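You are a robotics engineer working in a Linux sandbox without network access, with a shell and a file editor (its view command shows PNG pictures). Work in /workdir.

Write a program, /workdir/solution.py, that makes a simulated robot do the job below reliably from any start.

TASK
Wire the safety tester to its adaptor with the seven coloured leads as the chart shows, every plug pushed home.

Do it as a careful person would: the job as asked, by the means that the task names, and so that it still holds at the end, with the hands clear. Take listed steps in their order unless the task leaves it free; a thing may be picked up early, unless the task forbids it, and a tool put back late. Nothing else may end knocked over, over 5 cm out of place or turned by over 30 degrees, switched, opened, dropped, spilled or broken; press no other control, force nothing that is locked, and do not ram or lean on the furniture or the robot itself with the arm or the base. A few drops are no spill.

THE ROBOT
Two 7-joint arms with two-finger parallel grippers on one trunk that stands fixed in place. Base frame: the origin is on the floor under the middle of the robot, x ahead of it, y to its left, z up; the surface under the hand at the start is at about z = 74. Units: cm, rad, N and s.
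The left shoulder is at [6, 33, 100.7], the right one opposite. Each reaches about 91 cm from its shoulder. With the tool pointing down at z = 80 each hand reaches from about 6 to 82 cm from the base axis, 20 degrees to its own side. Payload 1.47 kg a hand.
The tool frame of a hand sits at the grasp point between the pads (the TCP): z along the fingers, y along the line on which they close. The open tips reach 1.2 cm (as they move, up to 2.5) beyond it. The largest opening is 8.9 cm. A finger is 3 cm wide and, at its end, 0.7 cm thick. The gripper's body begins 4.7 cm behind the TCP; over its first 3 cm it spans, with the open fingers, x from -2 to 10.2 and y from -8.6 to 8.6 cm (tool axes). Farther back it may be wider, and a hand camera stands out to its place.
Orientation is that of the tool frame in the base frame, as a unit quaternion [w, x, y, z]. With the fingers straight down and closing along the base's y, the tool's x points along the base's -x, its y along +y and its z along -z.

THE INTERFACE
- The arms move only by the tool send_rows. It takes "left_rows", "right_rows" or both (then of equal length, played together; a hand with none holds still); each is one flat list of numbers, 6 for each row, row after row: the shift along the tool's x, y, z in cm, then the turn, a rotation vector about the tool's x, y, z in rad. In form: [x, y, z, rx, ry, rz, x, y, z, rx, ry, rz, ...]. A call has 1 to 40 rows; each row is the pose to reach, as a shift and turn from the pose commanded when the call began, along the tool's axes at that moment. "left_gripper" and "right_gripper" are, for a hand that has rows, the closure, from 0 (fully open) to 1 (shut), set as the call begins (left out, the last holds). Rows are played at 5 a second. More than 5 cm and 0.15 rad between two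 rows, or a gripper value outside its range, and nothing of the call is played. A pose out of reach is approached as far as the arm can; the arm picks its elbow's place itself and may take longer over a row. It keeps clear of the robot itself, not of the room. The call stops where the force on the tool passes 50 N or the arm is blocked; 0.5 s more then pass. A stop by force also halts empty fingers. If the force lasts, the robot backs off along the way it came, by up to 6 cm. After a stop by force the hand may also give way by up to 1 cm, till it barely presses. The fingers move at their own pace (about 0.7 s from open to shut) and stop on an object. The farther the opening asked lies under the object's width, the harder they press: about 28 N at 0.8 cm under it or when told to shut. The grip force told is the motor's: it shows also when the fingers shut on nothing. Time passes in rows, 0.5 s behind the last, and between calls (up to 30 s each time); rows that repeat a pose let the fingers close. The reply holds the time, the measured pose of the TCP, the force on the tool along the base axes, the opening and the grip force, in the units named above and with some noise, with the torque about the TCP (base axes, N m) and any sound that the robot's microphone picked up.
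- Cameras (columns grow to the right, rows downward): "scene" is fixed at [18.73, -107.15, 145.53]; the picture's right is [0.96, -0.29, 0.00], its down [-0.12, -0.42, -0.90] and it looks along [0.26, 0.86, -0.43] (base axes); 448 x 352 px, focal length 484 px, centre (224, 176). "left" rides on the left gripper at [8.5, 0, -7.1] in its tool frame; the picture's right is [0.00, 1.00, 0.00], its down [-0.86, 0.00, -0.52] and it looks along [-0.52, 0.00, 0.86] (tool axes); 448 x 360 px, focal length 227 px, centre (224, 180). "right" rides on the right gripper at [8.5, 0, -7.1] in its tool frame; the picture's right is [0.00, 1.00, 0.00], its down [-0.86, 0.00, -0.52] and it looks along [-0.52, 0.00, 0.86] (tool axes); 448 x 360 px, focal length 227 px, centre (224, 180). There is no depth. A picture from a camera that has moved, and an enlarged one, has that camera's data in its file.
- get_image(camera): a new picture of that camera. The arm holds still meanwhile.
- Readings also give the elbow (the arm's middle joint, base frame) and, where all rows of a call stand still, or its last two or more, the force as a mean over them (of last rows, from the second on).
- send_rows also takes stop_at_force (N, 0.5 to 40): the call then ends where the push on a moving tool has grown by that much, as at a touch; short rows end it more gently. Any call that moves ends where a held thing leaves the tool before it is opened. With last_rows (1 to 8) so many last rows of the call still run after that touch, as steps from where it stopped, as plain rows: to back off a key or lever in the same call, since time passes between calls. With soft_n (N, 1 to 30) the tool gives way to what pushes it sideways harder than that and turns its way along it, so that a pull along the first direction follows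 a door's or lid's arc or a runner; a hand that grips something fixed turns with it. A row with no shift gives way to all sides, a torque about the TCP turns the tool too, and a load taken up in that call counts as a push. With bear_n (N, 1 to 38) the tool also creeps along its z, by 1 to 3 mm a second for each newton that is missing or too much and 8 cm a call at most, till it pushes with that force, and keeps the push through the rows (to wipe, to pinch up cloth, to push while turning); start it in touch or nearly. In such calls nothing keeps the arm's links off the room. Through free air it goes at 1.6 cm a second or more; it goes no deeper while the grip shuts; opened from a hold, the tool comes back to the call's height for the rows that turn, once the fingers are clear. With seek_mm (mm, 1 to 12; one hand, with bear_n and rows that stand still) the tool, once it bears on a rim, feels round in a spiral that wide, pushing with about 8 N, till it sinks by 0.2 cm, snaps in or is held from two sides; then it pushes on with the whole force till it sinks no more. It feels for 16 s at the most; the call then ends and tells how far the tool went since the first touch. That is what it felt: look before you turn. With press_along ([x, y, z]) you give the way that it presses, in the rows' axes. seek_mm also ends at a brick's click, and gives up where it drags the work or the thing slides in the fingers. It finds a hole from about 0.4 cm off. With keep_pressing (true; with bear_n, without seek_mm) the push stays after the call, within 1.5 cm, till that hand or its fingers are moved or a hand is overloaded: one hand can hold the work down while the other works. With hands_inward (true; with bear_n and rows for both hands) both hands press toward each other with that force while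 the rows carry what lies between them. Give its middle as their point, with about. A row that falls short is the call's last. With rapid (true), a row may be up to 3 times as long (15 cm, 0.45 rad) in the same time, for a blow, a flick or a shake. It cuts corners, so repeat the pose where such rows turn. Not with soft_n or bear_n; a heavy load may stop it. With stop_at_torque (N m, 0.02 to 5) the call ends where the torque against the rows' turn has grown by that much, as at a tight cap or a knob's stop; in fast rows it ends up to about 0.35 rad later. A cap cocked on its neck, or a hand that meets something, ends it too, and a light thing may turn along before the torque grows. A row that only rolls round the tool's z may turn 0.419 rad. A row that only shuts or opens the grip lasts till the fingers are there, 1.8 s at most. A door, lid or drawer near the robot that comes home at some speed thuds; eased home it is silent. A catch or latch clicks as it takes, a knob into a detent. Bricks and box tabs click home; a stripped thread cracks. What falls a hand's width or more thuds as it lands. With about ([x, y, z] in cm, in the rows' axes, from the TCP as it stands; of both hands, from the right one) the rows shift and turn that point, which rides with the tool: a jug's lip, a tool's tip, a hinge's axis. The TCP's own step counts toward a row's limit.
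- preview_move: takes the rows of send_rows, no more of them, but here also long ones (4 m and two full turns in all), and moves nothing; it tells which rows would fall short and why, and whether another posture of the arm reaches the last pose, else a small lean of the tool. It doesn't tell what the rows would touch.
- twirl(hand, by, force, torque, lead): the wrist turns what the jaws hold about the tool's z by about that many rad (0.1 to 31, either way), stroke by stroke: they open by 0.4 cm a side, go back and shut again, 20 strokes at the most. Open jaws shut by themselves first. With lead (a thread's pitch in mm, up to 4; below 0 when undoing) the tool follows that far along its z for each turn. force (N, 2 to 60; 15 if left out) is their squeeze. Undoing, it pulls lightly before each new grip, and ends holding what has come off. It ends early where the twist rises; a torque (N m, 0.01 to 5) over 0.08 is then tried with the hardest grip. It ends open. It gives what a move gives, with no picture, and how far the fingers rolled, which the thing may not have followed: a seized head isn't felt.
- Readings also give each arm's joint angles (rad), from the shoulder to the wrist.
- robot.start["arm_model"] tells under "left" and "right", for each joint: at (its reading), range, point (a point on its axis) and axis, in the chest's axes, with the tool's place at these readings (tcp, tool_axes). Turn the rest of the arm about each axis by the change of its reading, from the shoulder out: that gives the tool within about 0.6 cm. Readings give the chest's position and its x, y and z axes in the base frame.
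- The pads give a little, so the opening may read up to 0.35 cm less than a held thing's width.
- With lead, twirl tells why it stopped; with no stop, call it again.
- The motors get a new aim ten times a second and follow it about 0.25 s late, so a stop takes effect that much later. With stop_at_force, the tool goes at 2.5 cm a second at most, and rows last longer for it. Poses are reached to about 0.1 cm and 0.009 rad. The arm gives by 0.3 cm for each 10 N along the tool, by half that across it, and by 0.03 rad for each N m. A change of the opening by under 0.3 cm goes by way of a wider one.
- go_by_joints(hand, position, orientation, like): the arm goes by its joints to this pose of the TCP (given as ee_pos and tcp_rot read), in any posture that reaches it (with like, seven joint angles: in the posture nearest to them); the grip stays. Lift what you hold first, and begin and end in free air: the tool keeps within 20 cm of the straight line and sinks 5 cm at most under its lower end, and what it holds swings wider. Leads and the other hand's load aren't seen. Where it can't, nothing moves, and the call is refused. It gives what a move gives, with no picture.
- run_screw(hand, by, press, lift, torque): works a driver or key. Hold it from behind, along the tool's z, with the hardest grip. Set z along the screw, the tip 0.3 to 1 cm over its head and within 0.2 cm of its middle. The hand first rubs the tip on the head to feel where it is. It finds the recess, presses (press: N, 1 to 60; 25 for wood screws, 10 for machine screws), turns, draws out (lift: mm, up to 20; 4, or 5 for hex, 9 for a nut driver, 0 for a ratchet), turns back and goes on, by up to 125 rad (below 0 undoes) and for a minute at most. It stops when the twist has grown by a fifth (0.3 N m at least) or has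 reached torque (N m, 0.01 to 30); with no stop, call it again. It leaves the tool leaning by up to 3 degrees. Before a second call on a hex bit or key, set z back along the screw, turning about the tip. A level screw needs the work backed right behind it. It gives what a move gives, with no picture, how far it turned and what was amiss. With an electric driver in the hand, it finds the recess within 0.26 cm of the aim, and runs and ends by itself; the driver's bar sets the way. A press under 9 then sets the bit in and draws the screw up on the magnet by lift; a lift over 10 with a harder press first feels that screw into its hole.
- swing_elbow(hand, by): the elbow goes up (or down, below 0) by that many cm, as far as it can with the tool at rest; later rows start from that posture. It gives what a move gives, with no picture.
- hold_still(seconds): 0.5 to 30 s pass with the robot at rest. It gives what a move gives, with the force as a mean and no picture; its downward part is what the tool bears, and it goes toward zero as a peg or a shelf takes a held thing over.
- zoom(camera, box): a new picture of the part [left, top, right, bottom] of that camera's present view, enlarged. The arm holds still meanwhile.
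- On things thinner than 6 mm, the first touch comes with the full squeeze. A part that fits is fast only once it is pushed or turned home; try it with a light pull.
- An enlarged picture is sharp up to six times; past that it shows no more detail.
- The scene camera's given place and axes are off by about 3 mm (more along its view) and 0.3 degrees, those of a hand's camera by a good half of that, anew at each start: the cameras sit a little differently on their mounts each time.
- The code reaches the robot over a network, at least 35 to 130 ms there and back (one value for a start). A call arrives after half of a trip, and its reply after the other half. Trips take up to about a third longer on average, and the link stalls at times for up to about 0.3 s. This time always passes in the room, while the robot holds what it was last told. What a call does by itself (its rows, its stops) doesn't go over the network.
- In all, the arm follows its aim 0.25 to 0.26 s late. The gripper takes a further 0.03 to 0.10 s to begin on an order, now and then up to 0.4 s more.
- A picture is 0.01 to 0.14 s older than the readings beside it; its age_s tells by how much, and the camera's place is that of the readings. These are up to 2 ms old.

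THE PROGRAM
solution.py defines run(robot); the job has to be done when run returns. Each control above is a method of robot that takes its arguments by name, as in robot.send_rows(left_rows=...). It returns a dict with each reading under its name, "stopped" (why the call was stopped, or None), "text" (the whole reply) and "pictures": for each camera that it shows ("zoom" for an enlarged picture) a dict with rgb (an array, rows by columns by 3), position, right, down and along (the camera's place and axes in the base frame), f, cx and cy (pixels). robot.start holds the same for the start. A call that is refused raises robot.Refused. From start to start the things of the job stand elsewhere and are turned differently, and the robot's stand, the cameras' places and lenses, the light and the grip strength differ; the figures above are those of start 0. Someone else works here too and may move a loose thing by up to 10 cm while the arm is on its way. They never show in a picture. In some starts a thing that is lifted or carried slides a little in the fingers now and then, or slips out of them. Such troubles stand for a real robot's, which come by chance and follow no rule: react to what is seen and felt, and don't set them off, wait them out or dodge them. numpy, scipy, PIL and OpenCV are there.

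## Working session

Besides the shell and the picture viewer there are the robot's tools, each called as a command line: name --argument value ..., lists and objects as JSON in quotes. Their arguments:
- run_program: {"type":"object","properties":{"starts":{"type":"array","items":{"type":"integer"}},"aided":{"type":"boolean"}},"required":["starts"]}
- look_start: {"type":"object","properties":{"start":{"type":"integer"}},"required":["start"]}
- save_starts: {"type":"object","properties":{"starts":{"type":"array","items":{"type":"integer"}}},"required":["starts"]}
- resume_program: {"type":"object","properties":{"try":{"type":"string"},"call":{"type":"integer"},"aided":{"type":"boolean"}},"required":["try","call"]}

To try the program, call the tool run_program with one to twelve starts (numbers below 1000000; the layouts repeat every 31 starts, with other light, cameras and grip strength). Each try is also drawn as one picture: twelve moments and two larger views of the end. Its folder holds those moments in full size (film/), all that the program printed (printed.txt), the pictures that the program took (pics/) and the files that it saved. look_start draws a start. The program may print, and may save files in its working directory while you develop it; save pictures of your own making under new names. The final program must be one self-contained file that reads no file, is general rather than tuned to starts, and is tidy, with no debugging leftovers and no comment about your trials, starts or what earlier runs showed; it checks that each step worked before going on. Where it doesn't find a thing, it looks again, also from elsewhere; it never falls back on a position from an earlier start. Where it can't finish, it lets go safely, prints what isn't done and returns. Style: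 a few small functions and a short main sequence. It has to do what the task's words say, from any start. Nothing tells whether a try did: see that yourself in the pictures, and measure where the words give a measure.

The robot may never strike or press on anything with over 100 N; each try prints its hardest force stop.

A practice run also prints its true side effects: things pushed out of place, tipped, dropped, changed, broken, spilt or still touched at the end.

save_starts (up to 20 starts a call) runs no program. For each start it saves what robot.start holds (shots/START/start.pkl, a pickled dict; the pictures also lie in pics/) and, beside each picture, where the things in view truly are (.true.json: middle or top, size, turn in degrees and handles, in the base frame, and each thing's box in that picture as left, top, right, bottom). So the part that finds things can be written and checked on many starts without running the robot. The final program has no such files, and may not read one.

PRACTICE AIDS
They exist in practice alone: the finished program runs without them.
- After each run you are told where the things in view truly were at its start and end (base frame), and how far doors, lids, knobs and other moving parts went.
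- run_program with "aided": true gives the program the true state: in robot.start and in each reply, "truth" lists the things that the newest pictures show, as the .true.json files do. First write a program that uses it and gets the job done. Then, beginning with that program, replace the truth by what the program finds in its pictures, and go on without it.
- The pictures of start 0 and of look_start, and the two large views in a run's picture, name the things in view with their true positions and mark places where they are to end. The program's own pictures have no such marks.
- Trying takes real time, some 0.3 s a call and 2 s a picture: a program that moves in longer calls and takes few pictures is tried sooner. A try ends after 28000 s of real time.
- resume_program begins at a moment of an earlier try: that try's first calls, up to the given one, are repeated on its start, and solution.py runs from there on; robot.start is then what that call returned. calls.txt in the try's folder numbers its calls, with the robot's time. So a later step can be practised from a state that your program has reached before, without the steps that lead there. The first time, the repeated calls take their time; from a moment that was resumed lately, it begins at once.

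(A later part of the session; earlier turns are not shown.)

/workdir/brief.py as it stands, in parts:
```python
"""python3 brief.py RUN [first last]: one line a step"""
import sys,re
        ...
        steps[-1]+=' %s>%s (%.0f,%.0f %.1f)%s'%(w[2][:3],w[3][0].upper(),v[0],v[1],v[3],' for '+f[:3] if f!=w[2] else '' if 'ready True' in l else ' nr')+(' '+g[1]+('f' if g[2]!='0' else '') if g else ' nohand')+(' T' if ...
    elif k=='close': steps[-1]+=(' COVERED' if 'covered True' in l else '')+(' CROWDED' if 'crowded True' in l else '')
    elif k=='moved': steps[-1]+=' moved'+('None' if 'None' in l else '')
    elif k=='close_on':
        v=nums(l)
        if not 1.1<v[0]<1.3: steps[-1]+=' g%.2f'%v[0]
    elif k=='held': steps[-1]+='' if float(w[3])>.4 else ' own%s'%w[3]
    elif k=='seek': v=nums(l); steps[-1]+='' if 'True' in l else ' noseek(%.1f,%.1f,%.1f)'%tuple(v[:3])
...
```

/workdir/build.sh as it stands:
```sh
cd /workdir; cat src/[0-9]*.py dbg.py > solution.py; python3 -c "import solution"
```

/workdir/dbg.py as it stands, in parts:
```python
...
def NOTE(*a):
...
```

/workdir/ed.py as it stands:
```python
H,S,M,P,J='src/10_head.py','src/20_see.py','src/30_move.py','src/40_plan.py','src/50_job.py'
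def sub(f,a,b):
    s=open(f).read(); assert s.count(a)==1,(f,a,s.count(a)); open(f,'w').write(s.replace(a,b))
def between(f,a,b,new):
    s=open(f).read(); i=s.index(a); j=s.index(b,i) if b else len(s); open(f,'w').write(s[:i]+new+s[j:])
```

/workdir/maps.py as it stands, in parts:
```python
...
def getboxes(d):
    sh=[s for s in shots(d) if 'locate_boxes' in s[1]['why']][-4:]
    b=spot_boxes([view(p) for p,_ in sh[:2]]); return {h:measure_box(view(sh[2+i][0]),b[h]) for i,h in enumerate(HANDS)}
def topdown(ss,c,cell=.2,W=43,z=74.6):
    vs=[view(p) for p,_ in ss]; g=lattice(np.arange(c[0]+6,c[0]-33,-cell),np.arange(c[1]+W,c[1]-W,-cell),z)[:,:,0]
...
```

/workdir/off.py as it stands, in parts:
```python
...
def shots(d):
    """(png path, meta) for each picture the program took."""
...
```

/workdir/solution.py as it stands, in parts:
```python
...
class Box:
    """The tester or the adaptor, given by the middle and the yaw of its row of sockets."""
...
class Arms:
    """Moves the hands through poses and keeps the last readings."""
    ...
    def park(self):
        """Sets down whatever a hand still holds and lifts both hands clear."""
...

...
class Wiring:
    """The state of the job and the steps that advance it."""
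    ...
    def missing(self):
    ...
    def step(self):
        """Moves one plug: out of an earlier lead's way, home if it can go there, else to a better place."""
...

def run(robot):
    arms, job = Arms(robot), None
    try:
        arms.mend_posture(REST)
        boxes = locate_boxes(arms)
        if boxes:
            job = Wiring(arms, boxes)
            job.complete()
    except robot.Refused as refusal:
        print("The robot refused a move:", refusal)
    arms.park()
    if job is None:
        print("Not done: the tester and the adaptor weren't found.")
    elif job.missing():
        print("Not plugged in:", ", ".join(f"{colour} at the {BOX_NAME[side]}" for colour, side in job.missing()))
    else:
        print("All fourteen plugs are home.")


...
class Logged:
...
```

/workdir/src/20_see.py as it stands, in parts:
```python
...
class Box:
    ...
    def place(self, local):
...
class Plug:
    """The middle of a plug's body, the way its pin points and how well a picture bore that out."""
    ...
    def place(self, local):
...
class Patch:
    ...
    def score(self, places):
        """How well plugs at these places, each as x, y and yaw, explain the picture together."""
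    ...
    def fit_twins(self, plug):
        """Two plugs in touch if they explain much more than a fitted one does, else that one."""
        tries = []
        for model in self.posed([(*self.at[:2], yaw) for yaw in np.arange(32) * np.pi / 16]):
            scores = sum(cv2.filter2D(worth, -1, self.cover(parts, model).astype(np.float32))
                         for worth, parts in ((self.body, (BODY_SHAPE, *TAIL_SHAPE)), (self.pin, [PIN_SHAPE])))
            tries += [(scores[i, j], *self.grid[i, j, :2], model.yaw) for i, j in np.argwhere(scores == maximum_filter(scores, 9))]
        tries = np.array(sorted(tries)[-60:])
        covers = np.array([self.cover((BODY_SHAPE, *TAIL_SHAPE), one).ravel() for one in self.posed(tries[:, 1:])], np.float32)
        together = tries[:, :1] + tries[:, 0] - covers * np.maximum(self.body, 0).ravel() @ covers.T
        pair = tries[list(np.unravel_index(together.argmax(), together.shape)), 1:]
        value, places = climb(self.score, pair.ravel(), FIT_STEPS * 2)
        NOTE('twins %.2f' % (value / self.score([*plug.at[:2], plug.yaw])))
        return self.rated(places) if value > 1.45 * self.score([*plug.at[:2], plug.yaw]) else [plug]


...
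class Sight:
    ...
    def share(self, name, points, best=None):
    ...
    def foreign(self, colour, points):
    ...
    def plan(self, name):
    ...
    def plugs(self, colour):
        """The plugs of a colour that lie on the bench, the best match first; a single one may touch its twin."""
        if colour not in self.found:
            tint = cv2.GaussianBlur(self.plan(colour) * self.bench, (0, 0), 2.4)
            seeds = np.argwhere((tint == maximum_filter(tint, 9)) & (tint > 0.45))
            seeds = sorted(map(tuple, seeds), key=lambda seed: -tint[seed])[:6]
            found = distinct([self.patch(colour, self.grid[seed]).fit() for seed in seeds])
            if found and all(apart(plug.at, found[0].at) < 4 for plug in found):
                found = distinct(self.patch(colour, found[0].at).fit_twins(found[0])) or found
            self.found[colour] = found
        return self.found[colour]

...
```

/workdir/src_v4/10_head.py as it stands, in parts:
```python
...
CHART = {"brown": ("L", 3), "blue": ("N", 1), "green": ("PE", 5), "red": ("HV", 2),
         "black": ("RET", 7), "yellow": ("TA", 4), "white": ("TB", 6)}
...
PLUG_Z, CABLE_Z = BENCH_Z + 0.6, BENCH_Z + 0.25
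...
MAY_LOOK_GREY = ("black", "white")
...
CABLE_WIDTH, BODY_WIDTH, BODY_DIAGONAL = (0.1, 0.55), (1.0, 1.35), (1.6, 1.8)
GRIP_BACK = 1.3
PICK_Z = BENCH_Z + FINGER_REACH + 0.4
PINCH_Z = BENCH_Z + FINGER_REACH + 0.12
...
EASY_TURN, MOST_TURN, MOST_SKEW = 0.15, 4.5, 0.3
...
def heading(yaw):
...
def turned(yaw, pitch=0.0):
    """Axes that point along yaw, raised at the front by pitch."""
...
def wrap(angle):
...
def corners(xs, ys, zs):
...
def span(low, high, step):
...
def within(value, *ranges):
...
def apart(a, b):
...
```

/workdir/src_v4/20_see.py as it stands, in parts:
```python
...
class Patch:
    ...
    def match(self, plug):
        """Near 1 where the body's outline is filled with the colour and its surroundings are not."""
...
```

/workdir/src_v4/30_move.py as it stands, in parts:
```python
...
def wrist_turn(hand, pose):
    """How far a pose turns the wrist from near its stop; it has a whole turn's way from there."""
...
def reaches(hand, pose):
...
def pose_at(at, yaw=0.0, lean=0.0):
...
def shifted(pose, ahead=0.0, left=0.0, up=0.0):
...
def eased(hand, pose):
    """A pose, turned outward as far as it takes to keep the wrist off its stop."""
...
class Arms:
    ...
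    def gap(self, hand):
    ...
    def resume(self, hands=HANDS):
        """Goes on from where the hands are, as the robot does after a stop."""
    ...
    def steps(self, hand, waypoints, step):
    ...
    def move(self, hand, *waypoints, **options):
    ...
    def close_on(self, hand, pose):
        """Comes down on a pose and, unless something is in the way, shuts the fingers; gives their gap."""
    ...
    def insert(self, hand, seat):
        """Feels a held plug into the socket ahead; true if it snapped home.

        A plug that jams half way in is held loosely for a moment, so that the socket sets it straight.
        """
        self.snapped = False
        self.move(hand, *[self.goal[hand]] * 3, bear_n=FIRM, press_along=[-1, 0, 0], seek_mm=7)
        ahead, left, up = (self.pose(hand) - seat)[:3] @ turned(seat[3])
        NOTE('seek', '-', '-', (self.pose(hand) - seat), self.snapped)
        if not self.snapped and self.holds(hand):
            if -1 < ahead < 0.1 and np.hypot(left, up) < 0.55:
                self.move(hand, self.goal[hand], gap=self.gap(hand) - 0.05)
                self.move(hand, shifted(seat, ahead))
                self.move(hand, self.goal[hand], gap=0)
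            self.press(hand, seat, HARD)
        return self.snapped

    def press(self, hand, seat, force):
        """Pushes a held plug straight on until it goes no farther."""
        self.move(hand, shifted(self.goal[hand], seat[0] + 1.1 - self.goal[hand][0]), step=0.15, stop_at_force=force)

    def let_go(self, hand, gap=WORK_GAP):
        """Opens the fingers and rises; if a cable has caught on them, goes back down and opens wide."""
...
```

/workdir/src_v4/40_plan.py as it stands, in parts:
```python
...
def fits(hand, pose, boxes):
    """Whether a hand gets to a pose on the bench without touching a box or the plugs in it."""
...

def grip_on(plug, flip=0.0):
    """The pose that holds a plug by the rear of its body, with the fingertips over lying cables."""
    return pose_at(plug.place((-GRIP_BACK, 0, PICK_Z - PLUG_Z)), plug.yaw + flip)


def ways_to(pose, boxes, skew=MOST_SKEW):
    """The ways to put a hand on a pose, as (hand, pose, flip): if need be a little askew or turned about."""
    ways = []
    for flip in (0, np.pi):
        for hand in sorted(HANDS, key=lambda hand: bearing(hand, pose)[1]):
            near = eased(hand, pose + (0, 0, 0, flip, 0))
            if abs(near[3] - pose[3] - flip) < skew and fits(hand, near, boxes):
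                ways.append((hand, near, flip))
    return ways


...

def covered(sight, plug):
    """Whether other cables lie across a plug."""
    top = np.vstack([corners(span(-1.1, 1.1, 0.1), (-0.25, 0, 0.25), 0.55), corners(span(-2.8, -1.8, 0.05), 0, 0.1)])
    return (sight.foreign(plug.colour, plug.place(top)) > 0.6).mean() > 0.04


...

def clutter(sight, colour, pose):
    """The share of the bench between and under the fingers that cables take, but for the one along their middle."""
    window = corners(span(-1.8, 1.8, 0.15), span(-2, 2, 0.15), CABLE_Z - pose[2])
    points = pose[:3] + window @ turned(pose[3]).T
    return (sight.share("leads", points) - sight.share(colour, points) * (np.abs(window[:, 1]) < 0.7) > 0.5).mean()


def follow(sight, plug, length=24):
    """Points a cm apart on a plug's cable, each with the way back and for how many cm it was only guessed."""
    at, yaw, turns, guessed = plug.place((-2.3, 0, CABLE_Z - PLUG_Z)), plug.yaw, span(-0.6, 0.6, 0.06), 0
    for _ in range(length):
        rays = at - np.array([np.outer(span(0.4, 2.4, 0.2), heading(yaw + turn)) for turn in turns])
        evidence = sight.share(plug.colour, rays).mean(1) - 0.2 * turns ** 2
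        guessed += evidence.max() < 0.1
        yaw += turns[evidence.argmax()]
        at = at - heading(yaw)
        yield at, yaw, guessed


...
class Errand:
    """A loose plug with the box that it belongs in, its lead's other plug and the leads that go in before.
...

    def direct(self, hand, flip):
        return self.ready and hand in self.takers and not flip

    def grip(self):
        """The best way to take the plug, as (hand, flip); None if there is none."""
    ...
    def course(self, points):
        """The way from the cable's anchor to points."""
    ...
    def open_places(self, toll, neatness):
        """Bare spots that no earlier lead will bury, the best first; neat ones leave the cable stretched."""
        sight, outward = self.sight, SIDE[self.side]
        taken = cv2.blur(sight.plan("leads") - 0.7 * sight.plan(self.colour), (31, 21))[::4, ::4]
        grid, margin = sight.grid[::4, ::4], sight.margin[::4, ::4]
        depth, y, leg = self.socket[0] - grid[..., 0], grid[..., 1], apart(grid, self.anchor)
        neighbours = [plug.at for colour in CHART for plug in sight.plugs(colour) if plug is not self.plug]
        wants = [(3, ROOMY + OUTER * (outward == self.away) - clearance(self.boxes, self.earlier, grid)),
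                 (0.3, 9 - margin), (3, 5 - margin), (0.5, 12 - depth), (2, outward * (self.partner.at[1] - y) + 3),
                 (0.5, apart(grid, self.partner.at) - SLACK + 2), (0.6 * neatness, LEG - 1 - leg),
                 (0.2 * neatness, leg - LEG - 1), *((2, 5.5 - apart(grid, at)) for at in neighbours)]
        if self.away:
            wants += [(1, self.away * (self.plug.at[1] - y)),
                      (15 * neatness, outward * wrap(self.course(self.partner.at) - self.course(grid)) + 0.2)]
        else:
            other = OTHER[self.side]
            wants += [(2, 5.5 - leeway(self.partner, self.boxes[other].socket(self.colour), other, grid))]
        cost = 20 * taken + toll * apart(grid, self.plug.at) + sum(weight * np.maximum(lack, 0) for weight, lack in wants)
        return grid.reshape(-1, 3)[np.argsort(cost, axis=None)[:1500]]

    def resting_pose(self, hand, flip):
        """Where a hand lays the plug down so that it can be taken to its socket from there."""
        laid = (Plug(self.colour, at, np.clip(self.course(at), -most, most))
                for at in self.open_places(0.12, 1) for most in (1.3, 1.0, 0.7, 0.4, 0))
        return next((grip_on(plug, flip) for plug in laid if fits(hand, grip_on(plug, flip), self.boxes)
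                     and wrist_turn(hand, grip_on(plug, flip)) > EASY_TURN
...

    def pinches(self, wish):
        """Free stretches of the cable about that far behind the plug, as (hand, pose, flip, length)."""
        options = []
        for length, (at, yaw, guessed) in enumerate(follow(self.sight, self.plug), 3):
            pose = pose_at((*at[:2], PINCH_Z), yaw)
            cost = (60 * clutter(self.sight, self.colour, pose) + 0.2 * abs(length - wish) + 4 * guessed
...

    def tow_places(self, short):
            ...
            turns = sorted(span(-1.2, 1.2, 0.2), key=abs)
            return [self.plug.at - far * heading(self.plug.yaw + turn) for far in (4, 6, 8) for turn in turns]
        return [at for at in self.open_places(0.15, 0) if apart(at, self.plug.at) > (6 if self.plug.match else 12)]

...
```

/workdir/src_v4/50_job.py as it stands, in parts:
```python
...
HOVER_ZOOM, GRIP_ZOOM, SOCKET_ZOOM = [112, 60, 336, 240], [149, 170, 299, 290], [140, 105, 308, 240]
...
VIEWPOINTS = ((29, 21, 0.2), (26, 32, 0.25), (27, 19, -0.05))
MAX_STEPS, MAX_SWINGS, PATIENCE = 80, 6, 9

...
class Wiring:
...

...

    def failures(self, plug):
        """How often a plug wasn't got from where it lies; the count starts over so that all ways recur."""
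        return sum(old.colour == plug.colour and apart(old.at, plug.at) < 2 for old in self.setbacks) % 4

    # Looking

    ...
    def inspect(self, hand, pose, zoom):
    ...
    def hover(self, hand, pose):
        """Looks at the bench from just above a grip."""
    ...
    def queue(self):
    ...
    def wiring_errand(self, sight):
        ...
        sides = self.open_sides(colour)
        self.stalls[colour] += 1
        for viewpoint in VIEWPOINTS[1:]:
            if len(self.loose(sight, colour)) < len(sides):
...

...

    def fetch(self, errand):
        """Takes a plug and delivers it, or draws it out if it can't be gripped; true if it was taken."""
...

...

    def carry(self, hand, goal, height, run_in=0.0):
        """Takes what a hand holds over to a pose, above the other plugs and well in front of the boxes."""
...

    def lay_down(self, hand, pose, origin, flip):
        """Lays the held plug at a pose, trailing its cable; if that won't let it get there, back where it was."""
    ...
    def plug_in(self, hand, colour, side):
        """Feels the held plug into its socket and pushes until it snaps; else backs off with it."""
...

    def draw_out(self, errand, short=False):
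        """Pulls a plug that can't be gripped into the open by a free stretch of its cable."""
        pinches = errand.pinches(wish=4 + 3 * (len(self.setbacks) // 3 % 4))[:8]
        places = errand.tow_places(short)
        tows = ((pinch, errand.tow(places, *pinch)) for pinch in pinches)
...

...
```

View /workdir/tmp/a.png

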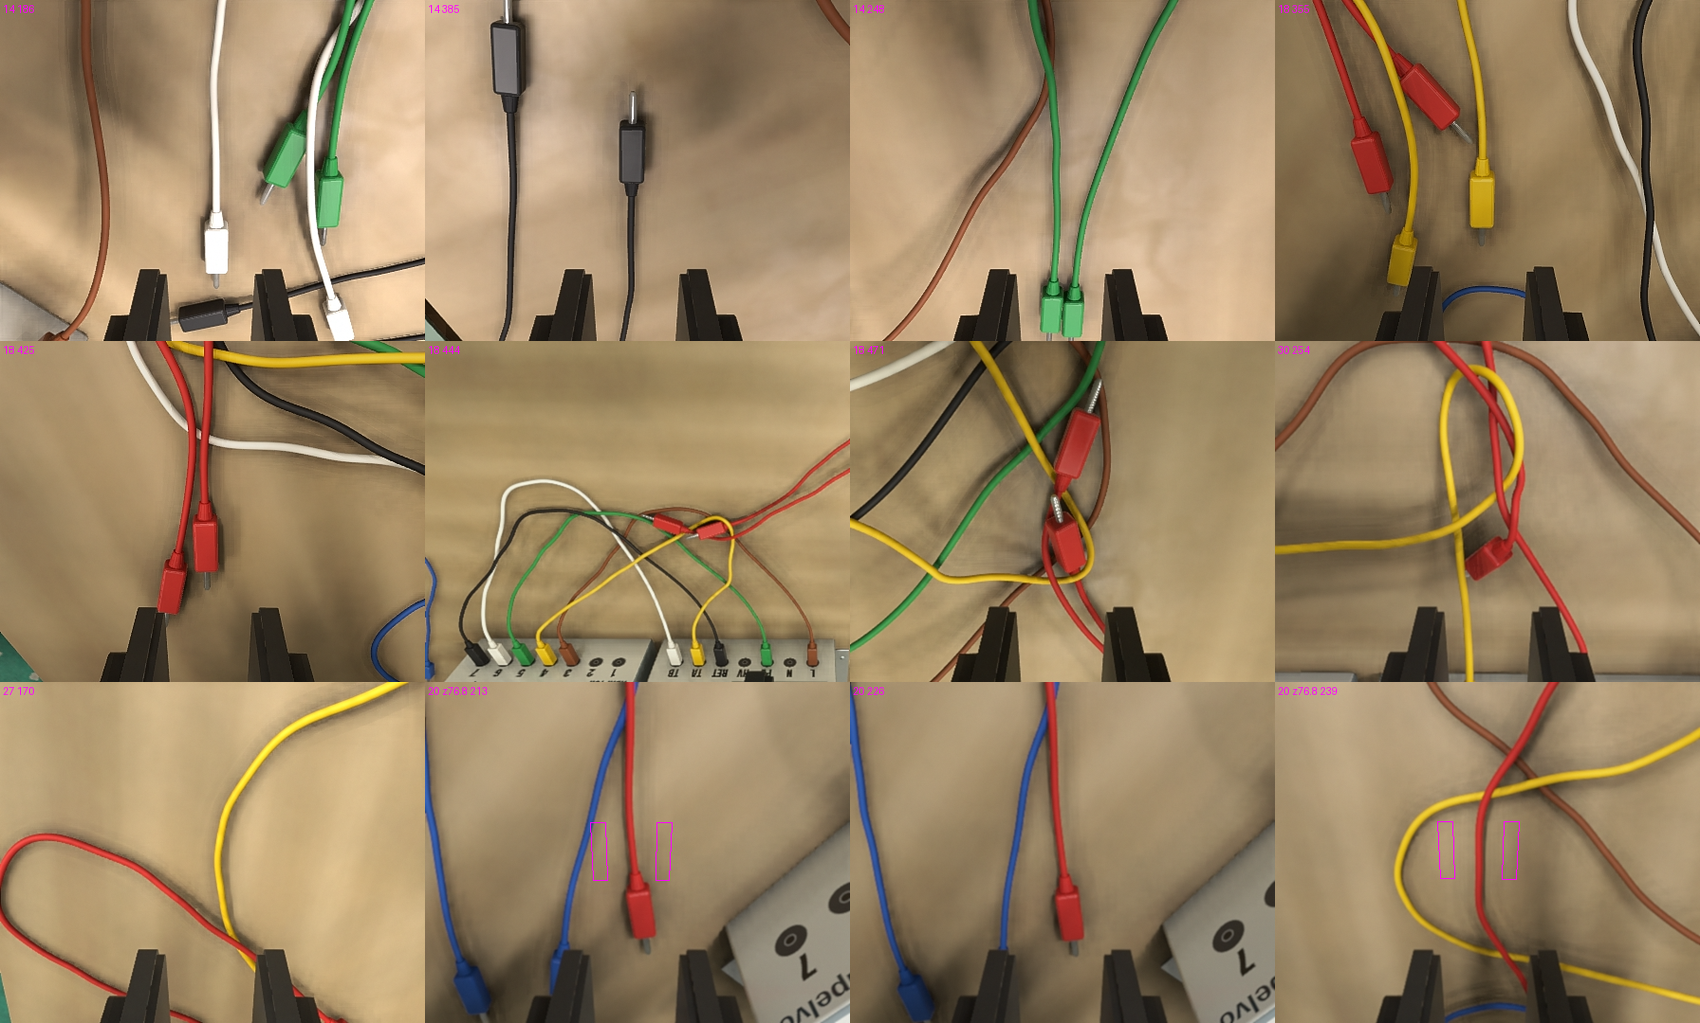

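```bash
cd /workdir && for a in "14 208 221" "20 260 274"; do set -- $a; awk -v a=$2 -v b=$3 '/^[0-9]+ /{n=$1+0} n>=a&&n<=b' runs/022_start$1/log.txt | sed -E 's/ r[0-9]+\([0-9.]+\)//; s/[a-z_>]*>([a-z_]+>[a-z_]+)>ask/\1/; s/ j \[[^]]*\]//' | cut -c1-260; echo; done
```

```text
208 t333.3 carry>approach send n21  l [59.44, 3.58, 80.83] y0.00 F[-0.7, 0.1, -0.5] g1.20 | r [36.13, -26.56, 109.91] y-0.00 F[-0.3, 0.4, 1.1] g2.40 j [ 0.3  2.3 -2.8] 
209 t334.1 plug_in>trim send n1  l [59.83, 3.52, 80.97] y0.00 F[0.1, -0.2, 0.0] g1.20 
210 t351.9 plug_in>insert send n3 {'bear_n': 17, 'press_along': [-1, 0, 0], 'seek_mm': 7} l [61.43, 3.33, 80.98] y0.01 F[-11.4, 0.7, 1.5] g1.20 ['the left tool went since the first touch: [0.5, -0.25, 0.04]']
   # seek - - [-0.62 -0.22  0.18  0.01 -0.03] False
211 t354.1 plug_in>insert send n1  l [61.9, 3.51, 81.08] y0.01 F[0.9, -0.3, 0.0] g1.22 
212 t355.0 plug_in>insert send n1  l [61.91, 3.53, 81.03] y0.01 F[-0.1, 1.6, 0.4] g1.21 ['stopped in row 1 (left hand): the held thing left the tool; the commanded pose is now the measured one']
213 t356.0 plug_in>insert send n1  l [61.9, 3.54, 81.03] y0.01 F[0.4, 0.5, 0.6] g1.21 
214 t358.4 insert>press send n9 {'stop_at_force': 22} l [62.46, 3.54, 81.05] y0.01 F[-18.4, 6.0, 7.3] g1.21 ['heard: snap']
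   # seated [ 0.41 -0.01  0.25  0.01]
215 t360.2 plug_in>let_go send n1  l [62.46, 3.54, 81.06] y0.01 F[0.2, -0.1, -0.3] g1.99 
216 t362.7 plug_in>let_go send n3 {'stop_at_force': 5} l [63.1, 3.36, 84.89] y0.01 F[-4.0, 0.1, 2.8] g1.99 ["stopped in row 2 (left hand): the force on the tool changed by as much as was asked; the commanded pose now lies on the row's line, as far along as the
   # hooked 0
217 t363.6 plug_in>let_go send n1 {'stop_at_force': 17} l [63.13, 3.65, 83.88] y0.01 F[-1.7, -1.0, -0.7] g6.00 
218 t365.3 plug_in>let_go send n3 {'stop_at_force': 5} l [63.12, 3.64, 83.64] y0.01 F[-0.3, 0.0, -0.8] g6.00 ["stopped in row 2 (left hand): the force on the tool changed by as much as was asked; the commanded pose now lies on the row's line, as far along as t
   # hooked 0.8
219 t367.0 plug_in>let_go send n7 {'stop_at_force': 17} l [62.29, 2.88, 83.68] y0.39 F[-4.3, 1.8, 1.6] g6.00 ["stopped in row 5 (left hand): the force on the tool changed by as much as was asked; the commanded pose now lies on the row's line, as far along as t
220 t371.4 plug_in>let_go send n5 {'stop_at_force': 5} l [63.13, 3.58, 91.1] y0.02 F[0.3, 0.0, -0.8] g6.00 
221 t374.8 step>survey send n10  l [35.65, 20.87, 110.01] y0.01 F[0.2, -0.2, -0.9] g2.39 | r [36.22, -21.19, 109.84] y-0.00 F[-0.9, -0.6, -0.5] g2.40 j [ 0.4  2.3 -2.7] 

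260 t413.6 carry>approach send n17  l [30.24, 13.38, 110.05] y-0.00 F[0.0, 0.6, 0.4] g2.42 | r [54.73, -16.4, 80.86] y-0.00 F[0.5, -0.3, 0.0] g1.21 j [ 0.3  2.1 -2.8] 
261 t431.8 plug_in>insert send n3 {'bear_n': 17, 'press_along': [-1, 0, 0], 'seek_mm': 7} r [56.77, -16.6, 80.69] y0.01 F[-8.5, 9.1, 7.9] g1.25 ['the right tool went since the first touch: [0.39, -0.21, -0.22]']
   # seek - - [-0.21 -0.2  -0.11  0.01 -0.04] False
262 t433.5 plug_in>insert send n1  r [56.93, -16.69, 80.41] y0.01 F[-1.6, 10.5, 0.5] g1.29 
263 t434.3 plug_in>insert send n1  r [56.87, -16.68, 80.38] y-0.00 F[-0.7, 8.8, -0.2] g1.32 
264 t435.8 plug_in>insert send n1  r [56.88, -16.52, 80.44] y0.00 F[-2.0, 10.4, 0.1] g1.23 
265 t438.2 insert>press send n9 {'stop_at_force': 22} r [57.36, -16.44, 80.37] y0.00 F[-19.7, 7.5, 6.5] g1.21 ['heard: snap']
   # seated [ 0.38 -0.04 -0.43  0.  ]
266 t440.0 plug_in>let_go send n1  r [57.37, -16.37, 80.41] y0.00 F[-0.5, 1.8, 0.0] g1.97 
267 t441.7 plug_in>let_go send n3 {'stop_at_force': 5} r [58.18, -17.43, 82.4] y-0.02 F[-7.3, -0.5, 7.1] g1.99 ["stopped in row 2 (right hand): the force on the tool changed by as much as was asked; the commanded pose now lies on the row's line, as far along a
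   # hooked 0
268 t442.8 plug_in>let_go send n1 {'stop_at_force': 17} r [58.14, -18.25, 82.3] y-0.02 F[-3.1, 2.0, 0.6] g6.07 ["stopped in row 1 (right hand): the force on the tool changed by as much as was asked; the commanded pose now lies on the row's line, as far along a
269 t444.0 plug_in>let_go send n3 {'stop_at_force': 5} r [58.11, -18.06, 82.47] y-0.02 F[-3.1, 0.2, 3.0] g6.00 ["stopped in row 1 (right hand): the force on the tool changed by as much as was asked; the commanded pose now lies on the row's line, as far along a
   # hooked 0.8
270 t445.4 plug_in>let_go send n2 {'stop_at_force': 17} r [57.72, -16.81, 83.18] y0.14 F[-8.4, -4.1, -1.9] g6.00 
271 t446.6 plug_in>let_go send n4 {'stop_at_force': 5} r [57.96, -16.64, 83.15] y0.07 F[-1.1, 0.2, -0.3] g5.99 ["stopped in row 3 (right hand): the force on the tool changed by as much as was asked; the commanded pose now lies on the row's line, as far along a
   # hooked -0.8
272 t448.2 plug_in>let_go send n7 {'stop_at_force': 17} r [57.16, -16.16, 83.25] y-0.31 F[-3.1, -0.7, 1.9] g5.96 ["stopped in row 5 (right hand): the force on the tool changed by as much as was asked; the commanded pose now lies on the row's line, as far along
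273 t450.8 step>survey send n10  l [30.28, 10.72, 110.05] y-0.00 F[0.6, 1.2, -0.9] g2.42 | r [30.52, -30.97, 109.78] y-0.07 F[-0.5, -0.5, -0.3] g2.35 j [ 0.3  2.4 -2.8] 
274 zoom {'camera': 'left', 'box': [15, 25, 240, 206]} step>survey
```

```bash
cd /workdir && cat exp.sh; python3 - <<'E'
from ed import *
# moving
sub(M,'''                self.move(hand, self.goal[hand], gap=self.gap(hand) - 0.05)
''','''                self.move(hand, self.goal[hand], gap=self.gap(hand) - 0.05)
                self.resume([hand])
''')
sub(M,'''step=0.15, stop_at_force=force)
''','''step=0.15, stop_at_force=force)
        self.goal[hand] = self.pose(hand)
''')
# seeing
sub(S,'''            tint = cv2.GaussianBlur(self.plan(colour) * self.bench, (0, 0), 2.4)
''','''            glare = self.plan("grey") if self.close and colour in MAY_LOOK_GREY else 0
            tint = cv2.GaussianBlur((self.plan(colour) + glare) * self.bench, (0, 0), 2.4)
''')
# planning
sub(H,'GRIP_BACK = 1.3\n','HOLDS = (-1.3, -2.0, 0.0, 1.9)   # where along a plug it may be gripped; only the first gets it into a socket\n')
between(P,'def grip_on(','def ways_to(','''def grip_on(plug, flip=0.0, hold=HOLDS[0]):
    """The pose that holds a plug by its body, with the fingertips over lying cables."""
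    return pose_at(plug.place((hold, 0, PICK_Z - PLUG_Z)), plug.yaw + flip)


''')
between(P,'def covered(','def clutter(','''def neighbours(sight, plug):
    return [other for colour in CHART for other in sight.plugs(colour) if apart(other.at, plug.at) > 0.9]


def hindrance(sight, plug, hold):
    """How much hinders a grip on that part of a plug: cables across it and other plugs under a fingertip."""
    top = np.vstack([corners(span(-1.1, 1.1, 0.1), (-0.25, 0, 0.25), 0.55), corners(span(-2.8, -1.8, 0.05), 0, 0.1)])
    across = sight.foreign(plug.colour, plug.place(top[np.abs(top[:, 0] - hold) < 1.9])) > 0.6
    others = [other.place(corners((-1.3, 0, 1.3, 2.4), 0, 0)) for other in neighbours(sight, plug)]
    local = np.abs((np.reshape(others, (-1, 3)) - plug.place((hold, 0, 0))) @ turned(plug.yaw))
    return across.sum() // 4 + ((local[:, 0] < 1.9) & (local[:, 1] < 2.45)).sum()


''')
sub(P,'''    def direct(self, hand, flip):
''','''    def revised(self, plug):
        return Errand(self.sight, self.boxes, plug, self.side, self.partner, self.earlier, self.away)

    def direct(self, hand, flip):
''')
sub(P,'''        neighbours = [plug.at for colour in CHART for plug in sight.plugs(colour) if plug is not self.plug]
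''','')
sub(P,"*((2, 5.5 - apart(grid, at)) for at in neighbours)]","*((2, 5.5 - apart(grid, other.at)) for other in neighbours(sight, self.plug))]")
between(P,'    def resting_pose(','    def pinches(','''    def resting_pose(self, hand, flip, hold):
        """Where a hand lays the plug down so that it can be taken to its socket from there."""
        for at in self.open_places(0.12, 1):
            for most in (1.3, 1.0, 0.7, 0.4, 0):
                laid = Plug(self.colour, at, np.clip(self.course(at), -most, most))
                pose = grip_on(laid, flip, hold)
                if (fits(hand, pose, self.boxes) and wrist_turn(hand, pose) > EASY_TURN
                        and any(reaches(taker, shifted(grip_on(laid), 3)) for taker in self.takers)):
                    return pose
        return None

''')
sub(P,'''    def pinches(self, wish):
        """Free stretches of the cable about that far behind the plug, as (hand, pose, flip, length)."""
        options = []
        for length, (at, yaw, guessed) in enumerate(follow(self.sight, self.plug), 3):
''','''    def pinches(self, wish, most):
        """Free stretches of the cable about that far behind the plug, as (hand, pose, flip, length)."""
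        options = []
        for length, (at, yaw, guessed) in zip(range(3, most), follow(self.sight, self.plug)):
''')
sub(P,'def follow(sight, plug, length=24):','def follow(sight, plug):')
sub(P,'    for _ in range(length):\n        rays','    while True:\n        rays')
sub(P,'''            return [self.plug.at - far * heading(self.plug.yaw + turn) for far in (4, 6, 8) for turn in turns]
''','''            places = [self.plug.at - far * heading(self.plug.yaw + turn) for far in (4, 6, 8) for turn in turns]
            others = neighbours(self.sight, self.plug)
            return [at for at in places if all(apart(at, other.at) > 3.5 for other in others)]
''')
# job
between(J,'    def failures(self, plug):','    # Looking','''    def failures(self, plug):
        """How often a plug wasn't got from where it lies."""
        return sum(old.colour == plug.colour and apart(old.at, plug.at) < 2 for old in self.setbacks)

''')
sub(J,'''        self.stalls[colour] += 1
        for viewpoint''','''        if self.stalls[colour] % PATIENCE == 0:
            self.setbacks = [plug for plug in self.setbacks if plug.colour != colour]
        self.stalls[colour] += 1
        for viewpoint''')
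between(J,'    def fetch(self, errand):','    def carry(','''    def fetch(self, errand, looks=2):
        """Takes a plug and delivers it; true if it did.

        A hemmed-in plug is first drawn back a little, then gripped as best it can be, then drawn far out.
        """
        NOTE('advance', errand.colour, errand.side, errand.plug.at, '%.2f' % errand.plug.yaw, 'ready', errand.ready, errand.grip(), errand.takers, 'stalls', self.stalls[errand.colour], 'fails', self.failures(errand.plug), 'for', self.queue()[0], 'tangled', errand.colour in self.tangled)
        failures = self.failures(errand.plug)
        if not errand.plug.match or not errand.grip() or failures > 1:
            return self.draw_out(errand, short=errand.plug.match > 0 and not failures)
        hand, flip = errand.grip()
        close = self.hover(hand, eased(hand, grip_on(errand.plug, flip)))
        plug = min(close.plugs(errand.colour), key=lambda seen: apart(seen.at, errand.plug.at), default=None)
        if plug is None or apart(plug.at, errand.plug.at) > 3.5:
            NOTE('moved', plug and (plug.at, plug.yaw))
            return False
        if apart(plug.at, errand.plug.at) > 2 or abs(wrap(plug.yaw - errand.plug.yaw)) > 0.5:
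            NOTE('moved', plug and (plug.at, plug.yaw))
            return looks > 1 and self.fetch(errand.revised(plug), looks - 1)
        grips = {hold: eased(hand, grip_on(plug, flip, hold)) for hold in HOLDS}
        hold = min((hold for hold in HOLDS if hold == HOLDS[0] or fits(hand, grips[hold], self.boxes)),
                   key=lambda hold: hindrance(close, plug, hold))
        NOTE('close', plug.at, '%.2f m%.2f' % (plug.yaw, plug.match), 'hold', hold, 'hindrance', [hindrance(close, plug, h) for h in HOLDS])
        if hindrance(close, plug, hold) and not failures:
            return self.draw_out(errand.revised(plug), short=True)
        if not self.take(hand, grips[hold], flip, hold, plug.colour):
            self.arms.let_go(hand)
            return False
        if hold == HOLDS[0] and errand.direct(hand, flip) and self.plug_in(hand, errand.colour, errand.side):
            return True
        return self.lay_down(hand, errand.resting_pose(hand, flip, hold), grips[hold], flip)

    def take(self, hand, grip, flip, hold, colour):
        """Grips a plug, checks its width and colour and slides it out from under anything on its other end."""
        if not within(self.arms.close_on(hand, grip), BODY_WIDTH, BODY_DIAGONAL):
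            return False
        close, ahead = self.inspect(hand, grip, GRIP_ZOOM), np.cos(flip)
        top = [shifted(grip, ahead * (along - hold), up=PLUG_Z + 0.55 - PICK_Z)[:3] for along in span(-1, 1, 0.1)]
        tints, out = (colour, "grey") if colour in MAY_LOOK_GREY else (colour,), ahead * np.sign(hold)
        self.arms.wary = colour in self.tangled
        NOTE('held own %.2f' % sum(close.share(tint, np.array(top)).mean() for tint in tints))
        return (sum(close.share(tint, np.array(top)).mean() for tint in tints) > 0.4
                and self.arms.move(hand, shifted(grip, 2 * out, up=0.6), shifted(grip, 3 * out, up=3), step=2))

''')
between(J,'    def draw_out(self','        places = errand.tow_places','''    def draw_out(self, errand, short):
        """Pulls a plug that can't be gripped into the open by a free stretch of its cable."""
        wish, most = (4, 13) if short else (4 + 3 * (self.stalls[errand.colour] // 3 % 4), 27)
        pinches = errand.pinches(wish, most)[:8]
''')
sub(J,'MAX_STEPS, MAX_SWINGS, PATIENCE = 80, 6, 9','MAX_STEPS, MAX_SWINGS, PATIENCE = 100, 6, 9')
sub('brief.py','''    elif k=='close': steps[-1]+=(' COVERED' if 'covered True' in l else '')+(' CROWDED' if 'crowded True' in l else '')
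''','''    elif k=='close':
        if 'hindrance' in l:
            h=[int(x) for x in re.findall(r'\\d+',l[l.index('hindrance'):].replace('int64',''))]
            if h[0]: steps[-1]+=' HIND%s hold%s'%(''.join(str(min(x,9)) for x in h),w[w.index('hold')+1])
        else: steps[-1]+=(' COVERED' if 'covered True' in l else '')+(' CROWDED' if 'crowded True' in l else '')
''')
sub(S,"        NOTE('twins %.2f' % (value / self.score([*plug.at[:2], plug.yaw])))\n","")
E
grep -n GRIP_BACK src/*; sh build.sh; timeout 300 python3 fake.py runs/014_start13 1.2 6 | tail -2 | cut -c1-100; sed -n '415,421p;434,438p' runs/022_start18/calls.txt | cut -c1-100; grep -n "^41[5-9] \|^43[4-7] " runs/022_start18/log.txt | cut -c1-120
```

```text
cd /workdir; (cat src/[0-9]*.py; echo; echo "def NOTE(*a): print('  #',*a)"; cat) > solution.py; python3 -c "import solution"
Not plugged in: brown at the tester, brown at the adaptor, blue at the tester, blue at the adaptor, 
415 684.3 s send_rows
416 688.9 s send_rows
417 690.1 s send_rows
418 694.7 s send_rows
419 697.2 s send_rows
420 697.2 s zoom
421 697.3 s zoom
434 729.1 s send_rows
435 738.9 s send_rows
436 742.5 s send_rows
437 742.5 s zoom
438 742.6 s zoom
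610:415 t684.3 r938(2.9) complete>step>fetch>plug_in>trim>ask send n1  r [64.82, -16.96, 80.91] y-0.01 F[-0.5, 0.6, 0.7]
611:416 t688.9 r951(12.4) complete>step>fetch>plug_in>insert>ask send n3 {'bear_n': 17, 'press_along': [-1, 0, 0], 'seek
614:417 t690.1 r952(1.3) complete>step>fetch>plug_in>let_go>ask send n1  r [67.14, -16.95, 80.96] y-0.01 F[-0.1, 0.7, 0.
615:418 t694.7 r955(3.4) complete>step>fetch>plug_in>let_go>ask send n3 {'stop_at_force': 5} r [67.25, -16.87, 91.03] y-
616:419 t697.2 r958(2.3) complete>step>survey>ask send n9  l [40.78, 15.93, 109.59] y-0.00 F[0.6, 0.2, 0.2] g2.39 j [ 0.
638:434 t729.1 r1027(3.5) complete>step>fetch>draw_out>let_go>ask send n1  r [42.52, 23.14, 77.99] y-1.34 F[0.8, -0.2, -
639:435 t738.9 r1032(5.1) complete>step>fetch>draw_out>let_go>ask send n6 {'stop_at_force': 5} r [41.61, 21.84, 101.18] 
640:436 t742.5 r1034(1.9) complete>step>survey>ask send n15  l [40.73, 15.96, 110.05] y0.00 F[0.3, 0.2, -0.4] g2.39 j [ 
641:437 zoom {'camera': 'left', 'box': [15, 25, 240, 206]} complete>step>survey>ask
```

```bash
cd /workdir && cat > res.py <<'E'
"""python3 res.py RUN call : builds solution.py to go on from that call of RUN, with the boxes and what was plugged by then"""
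import sys,re,subprocess
from maps import *
d='runs/'+sys.argv[1]; call=int(sys.argv[2]); b=getboxes(d); n=0; filled={'left':[],'right':[]}
for l in open(d+'/log.txt'):
    if re.match(r'\d+ ',l): n=int(l.split()[0])
    if n>call: break
    w=l.split()
    if w[1]=='advance': cur=w[2:4]
    if w[1]=='seated': filled[cur[1]].append(cur[0])
    if w[1]=='order': order=l[l.index('['):l.index(']')+1]; away=l[l.index('{'):].strip()
subprocess.run('sh build.sh',shell=True)
open('solution.py','a').write('''
def run(robot):
    global LOG
    LOG=Logged(robot); arms=Arms(LOG)
    boxes={h:Box(h,*v) for h,v in %r.items()}
    for h,f in %r.items(): boxes[h].filled=set(f)
    job=Wiring(arms,boxes); job.order,job.away=%s,%s
    for _ in range(%s):
        if job.missing() and not arms.strained: job.step()
    print(job.missing(),arms.strained); arms.park()
'''%({h:(b[h].middle.tolist(),float(b[h].yaw)) for h in b},filled,order,away,sys.argv[3] if len(sys.argv)>3 else 14))
open('tmp/last_boxes','w').write(sys.argv[1]); print(filled)
E
python3 - <<'E'
from ed import *
sub('maps.py',"    sh=[s for s in shots(d) if 'locate_boxes' in s[1]['why']][-4:]\n","    sh=[s for s in shots(d) if 'locate_boxes' in s[1]['why']][-4:]\n    if not sh: return getboxes('runs/'+open('tmp/last_boxes').read())\n")
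E
python3 res.py 022_start18 418 12
```

```text
{'left': ['brown', 'white', 'green', 'black', 'yellow'], 'right': ['brown', 'white', 'green', 'black', 'yellow']}
```

resume_program --try "022_start18" --call 418

```text
start 18: the program ran to its end; ended at 869 s after 108 calls; force stops 0; side effects: none; picture: runs/023_start18/film.png
truly, at the start (base frame, cm): brown test lead middle [45.2, -4.7, 74.3]; brown test plug middle [58.9, -4.3, 74.6], turned -97.0 degrees; brown test plug middle [58.0, -9.1, 74.6], turned -100.0 degrees; blue test lead middle [62.7, -34.3, 74.2]; blue test plug middle [75.7, -38.5, 74.6], turned -119.0 degrees; blue test plug middle [73.1, -43.1, 74.6], turned -119.0 degrees; green test lead middle [48.5, 10.5, 74.2]; green test plug middle [58.8, 19.4, 74.6], turned -59.0 degrees; green test plug middle [61.4, 14.9, 74.6], turned -62.0 degrees; red test lead middle [35.9, -13.5, 74.0]; red test plug middle [49.1, -10.3, 74.6], turned -87.0 degrees; red test plug middle [49.3, -15.5, 74.6], turned -87.0 degrees; black test lead middle [54.5, 24.4, 74.2]; black test plug middle [67.3, 28.8, 74.6], turned -82.0 degrees; black test plug middle [68.1, 23.7, 74.6], turned -82.0 degrees; yellow test lead middle [44.0, -14.6, 74.3]
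truly, at the end (base frame, cm): brown test lead middle [57.8, 0.7, 75.9]; brown test plug middle [68.6, 15.4, 78.5], turned -89.0 degrees; brown test plug middle [68.6, -14.2, 78.5], turned -89.0 degrees; blue test lead middle [56.3, 1.4, 76.6]; blue test plug middle [68.6, 12.6, 78.5], turned -60.0 degrees; blue test plug middle [68.6, -8.6, 78.5], turned -90.0 degrees; green test lead middle [57.6, -5.1, 76.1]; green test plug middle [68.6, 9.8, 78.5], turned -90.0 degrees; green test plug middle [68.6, -19.8, 78.5], turned -90.0 degrees; red test lead middle [56.7, 0.0, 77.3]; red test plug middle [68.5, 7.0, 78.5], turned -75.0 degrees; red test plug middle [68.6, -11.4, 78.5], turned 90.0 degrees; black test lead middle [57.6, -10.5, 76.4]; black test plug middle [68.6, 4.2, 78.5], turned -90.0 degrees; black test plug middle [68.6, -25.4, 78.5], turned -90.0 degrees; yellow test lead middle [56.3, -7.0, 76.3]
[] False
```

```bash
cd /workdir && python3 brief.py 023_start18; python3 res.py 022_start18 435 16
```

```text
0/5 red>L (48,-20 -1.9) r lay(45,10 0.4)
1/23 red>R (45,-21 -1.9) r HOME
2/41 red>L (45,11 0.2) l HOME
3/59 blu>L (75,-38 -0.5) nr r lay(42,-7 0.4)
4/76 blu>R (64,-35 -0.5) r HOME
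5/94 blu>L (43,-6 0.7) l HOME
{'left': ['brown', 'white', 'green', 'black', 'yellow'], 'right': ['brown', 'white', 'green', 'black', 'yellow']}
```

resume_program --try "022_start18" --call 435

```text
start 18: the program ran to its end; ended at 1002 s after 125 calls; force stops 0; side effects: none; picture: runs/024_start18/film.png
truly, at the start (base frame, cm): brown test lead middle [45.2, -4.7, 74.3]; brown test plug middle [58.9, -4.3, 74.6], turned -97.0 degrees; brown test plug middle [58.0, -9.1, 74.6], turned -100.0 degrees; blue test lead middle [62.7, -34.3, 74.2]; blue test plug middle [75.7, -38.5, 74.6], turned -119.0 degrees; blue test plug middle [73.1, -43.1, 74.6], turned -119.0 degrees; green test lead middle [48.5, 10.5, 74.2]; green test plug middle [58.8, 19.4, 74.6], turned -59.0 degrees; green test plug middle [61.4, 14.9, 74.6], turned -62.0 degrees; red test lead middle [35.9, -13.5, 74.0]; red test plug middle [49.1, -10.3, 74.6], turned -87.0 degrees; red test plug middle [49.3, -15.5, 74.6], turned -87.0 degrees; black test lead middle [54.5, 24.4, 74.2]; black test plug middle [67.3, 28.8, 74.6], turned -82.0 degrees; black test plug middle [68.1, 23.7, 74.6], turned -82.0 degrees; yellow test lead middle [44.0, -14.6, 74.3]
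truly, at the end (base frame, cm): brown test lead middle [57.8, 0.9, 75.9]; brown test plug middle [68.6, 15.4, 78.5], turned -90.0 degrees; brown test plug middle [68.6, -14.2, 78.5], turned -90.0 degrees; blue test lead middle [56.4, 1.3, 76.4]; blue test plug middle [68.6, 12.6, 78.5], turned -52.0 degrees; blue test plug middle [68.6, -8.6, 78.5], turned -90.0 degrees; green test lead middle [57.6, -5.2, 76.1]; green test plug middle [68.6, 9.8, 78.5], turned -90.0 degrees; green test plug middle [68.6, -19.8, 78.5], turned -90.0 degrees; red test lead middle [57.3, -1.3, 76.5]; red test plug middle [68.6, -11.4, 78.5], turned -90.0 degrees; red test plug middle [68.6, 7.0, 78.5], turned -90.0 degrees; black test lead middle [57.7, -10.5, 76.2]; black test plug middle [68.6, 4.2, 78.5], turned -90.0 degrees; black test plug middle [68.6, -25.4, 78.5], turned -90.0 degrees; yellow test lead middle [56.9, -4.5, 76.1]
[] False
```

```bash
cd /workdir && python3 brief.py 024_start18; python3 maps.py 024_start18 0 9
```

```text
0/5 red>R (53,0 -1.9) nr r T HIND3300 hold0.0 lay(52,-24 -1.3)
1/21 red>R (52,-24 -1.3) r T HOME
2/40 red>L (53,4 -1.3) r T touch@44(close_on) g2.37
3/51 red>L (54,5 -0.1) l T noseek(-0.4,-0.2,0.2) touch@67(press) HOME
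4/74 blu>L (76,-39 -0.5) nr r lay(42,-7 0.4)
5/91 blu>R (65,-35 -0.5) r HOME
6/110 blu>L (43,-7 0.7) l HOME
7
```

```bash
cd /workdir && sh build.sh && rm -rf src_v5 && cp -r src src_v5
```

```text
(no output)
```

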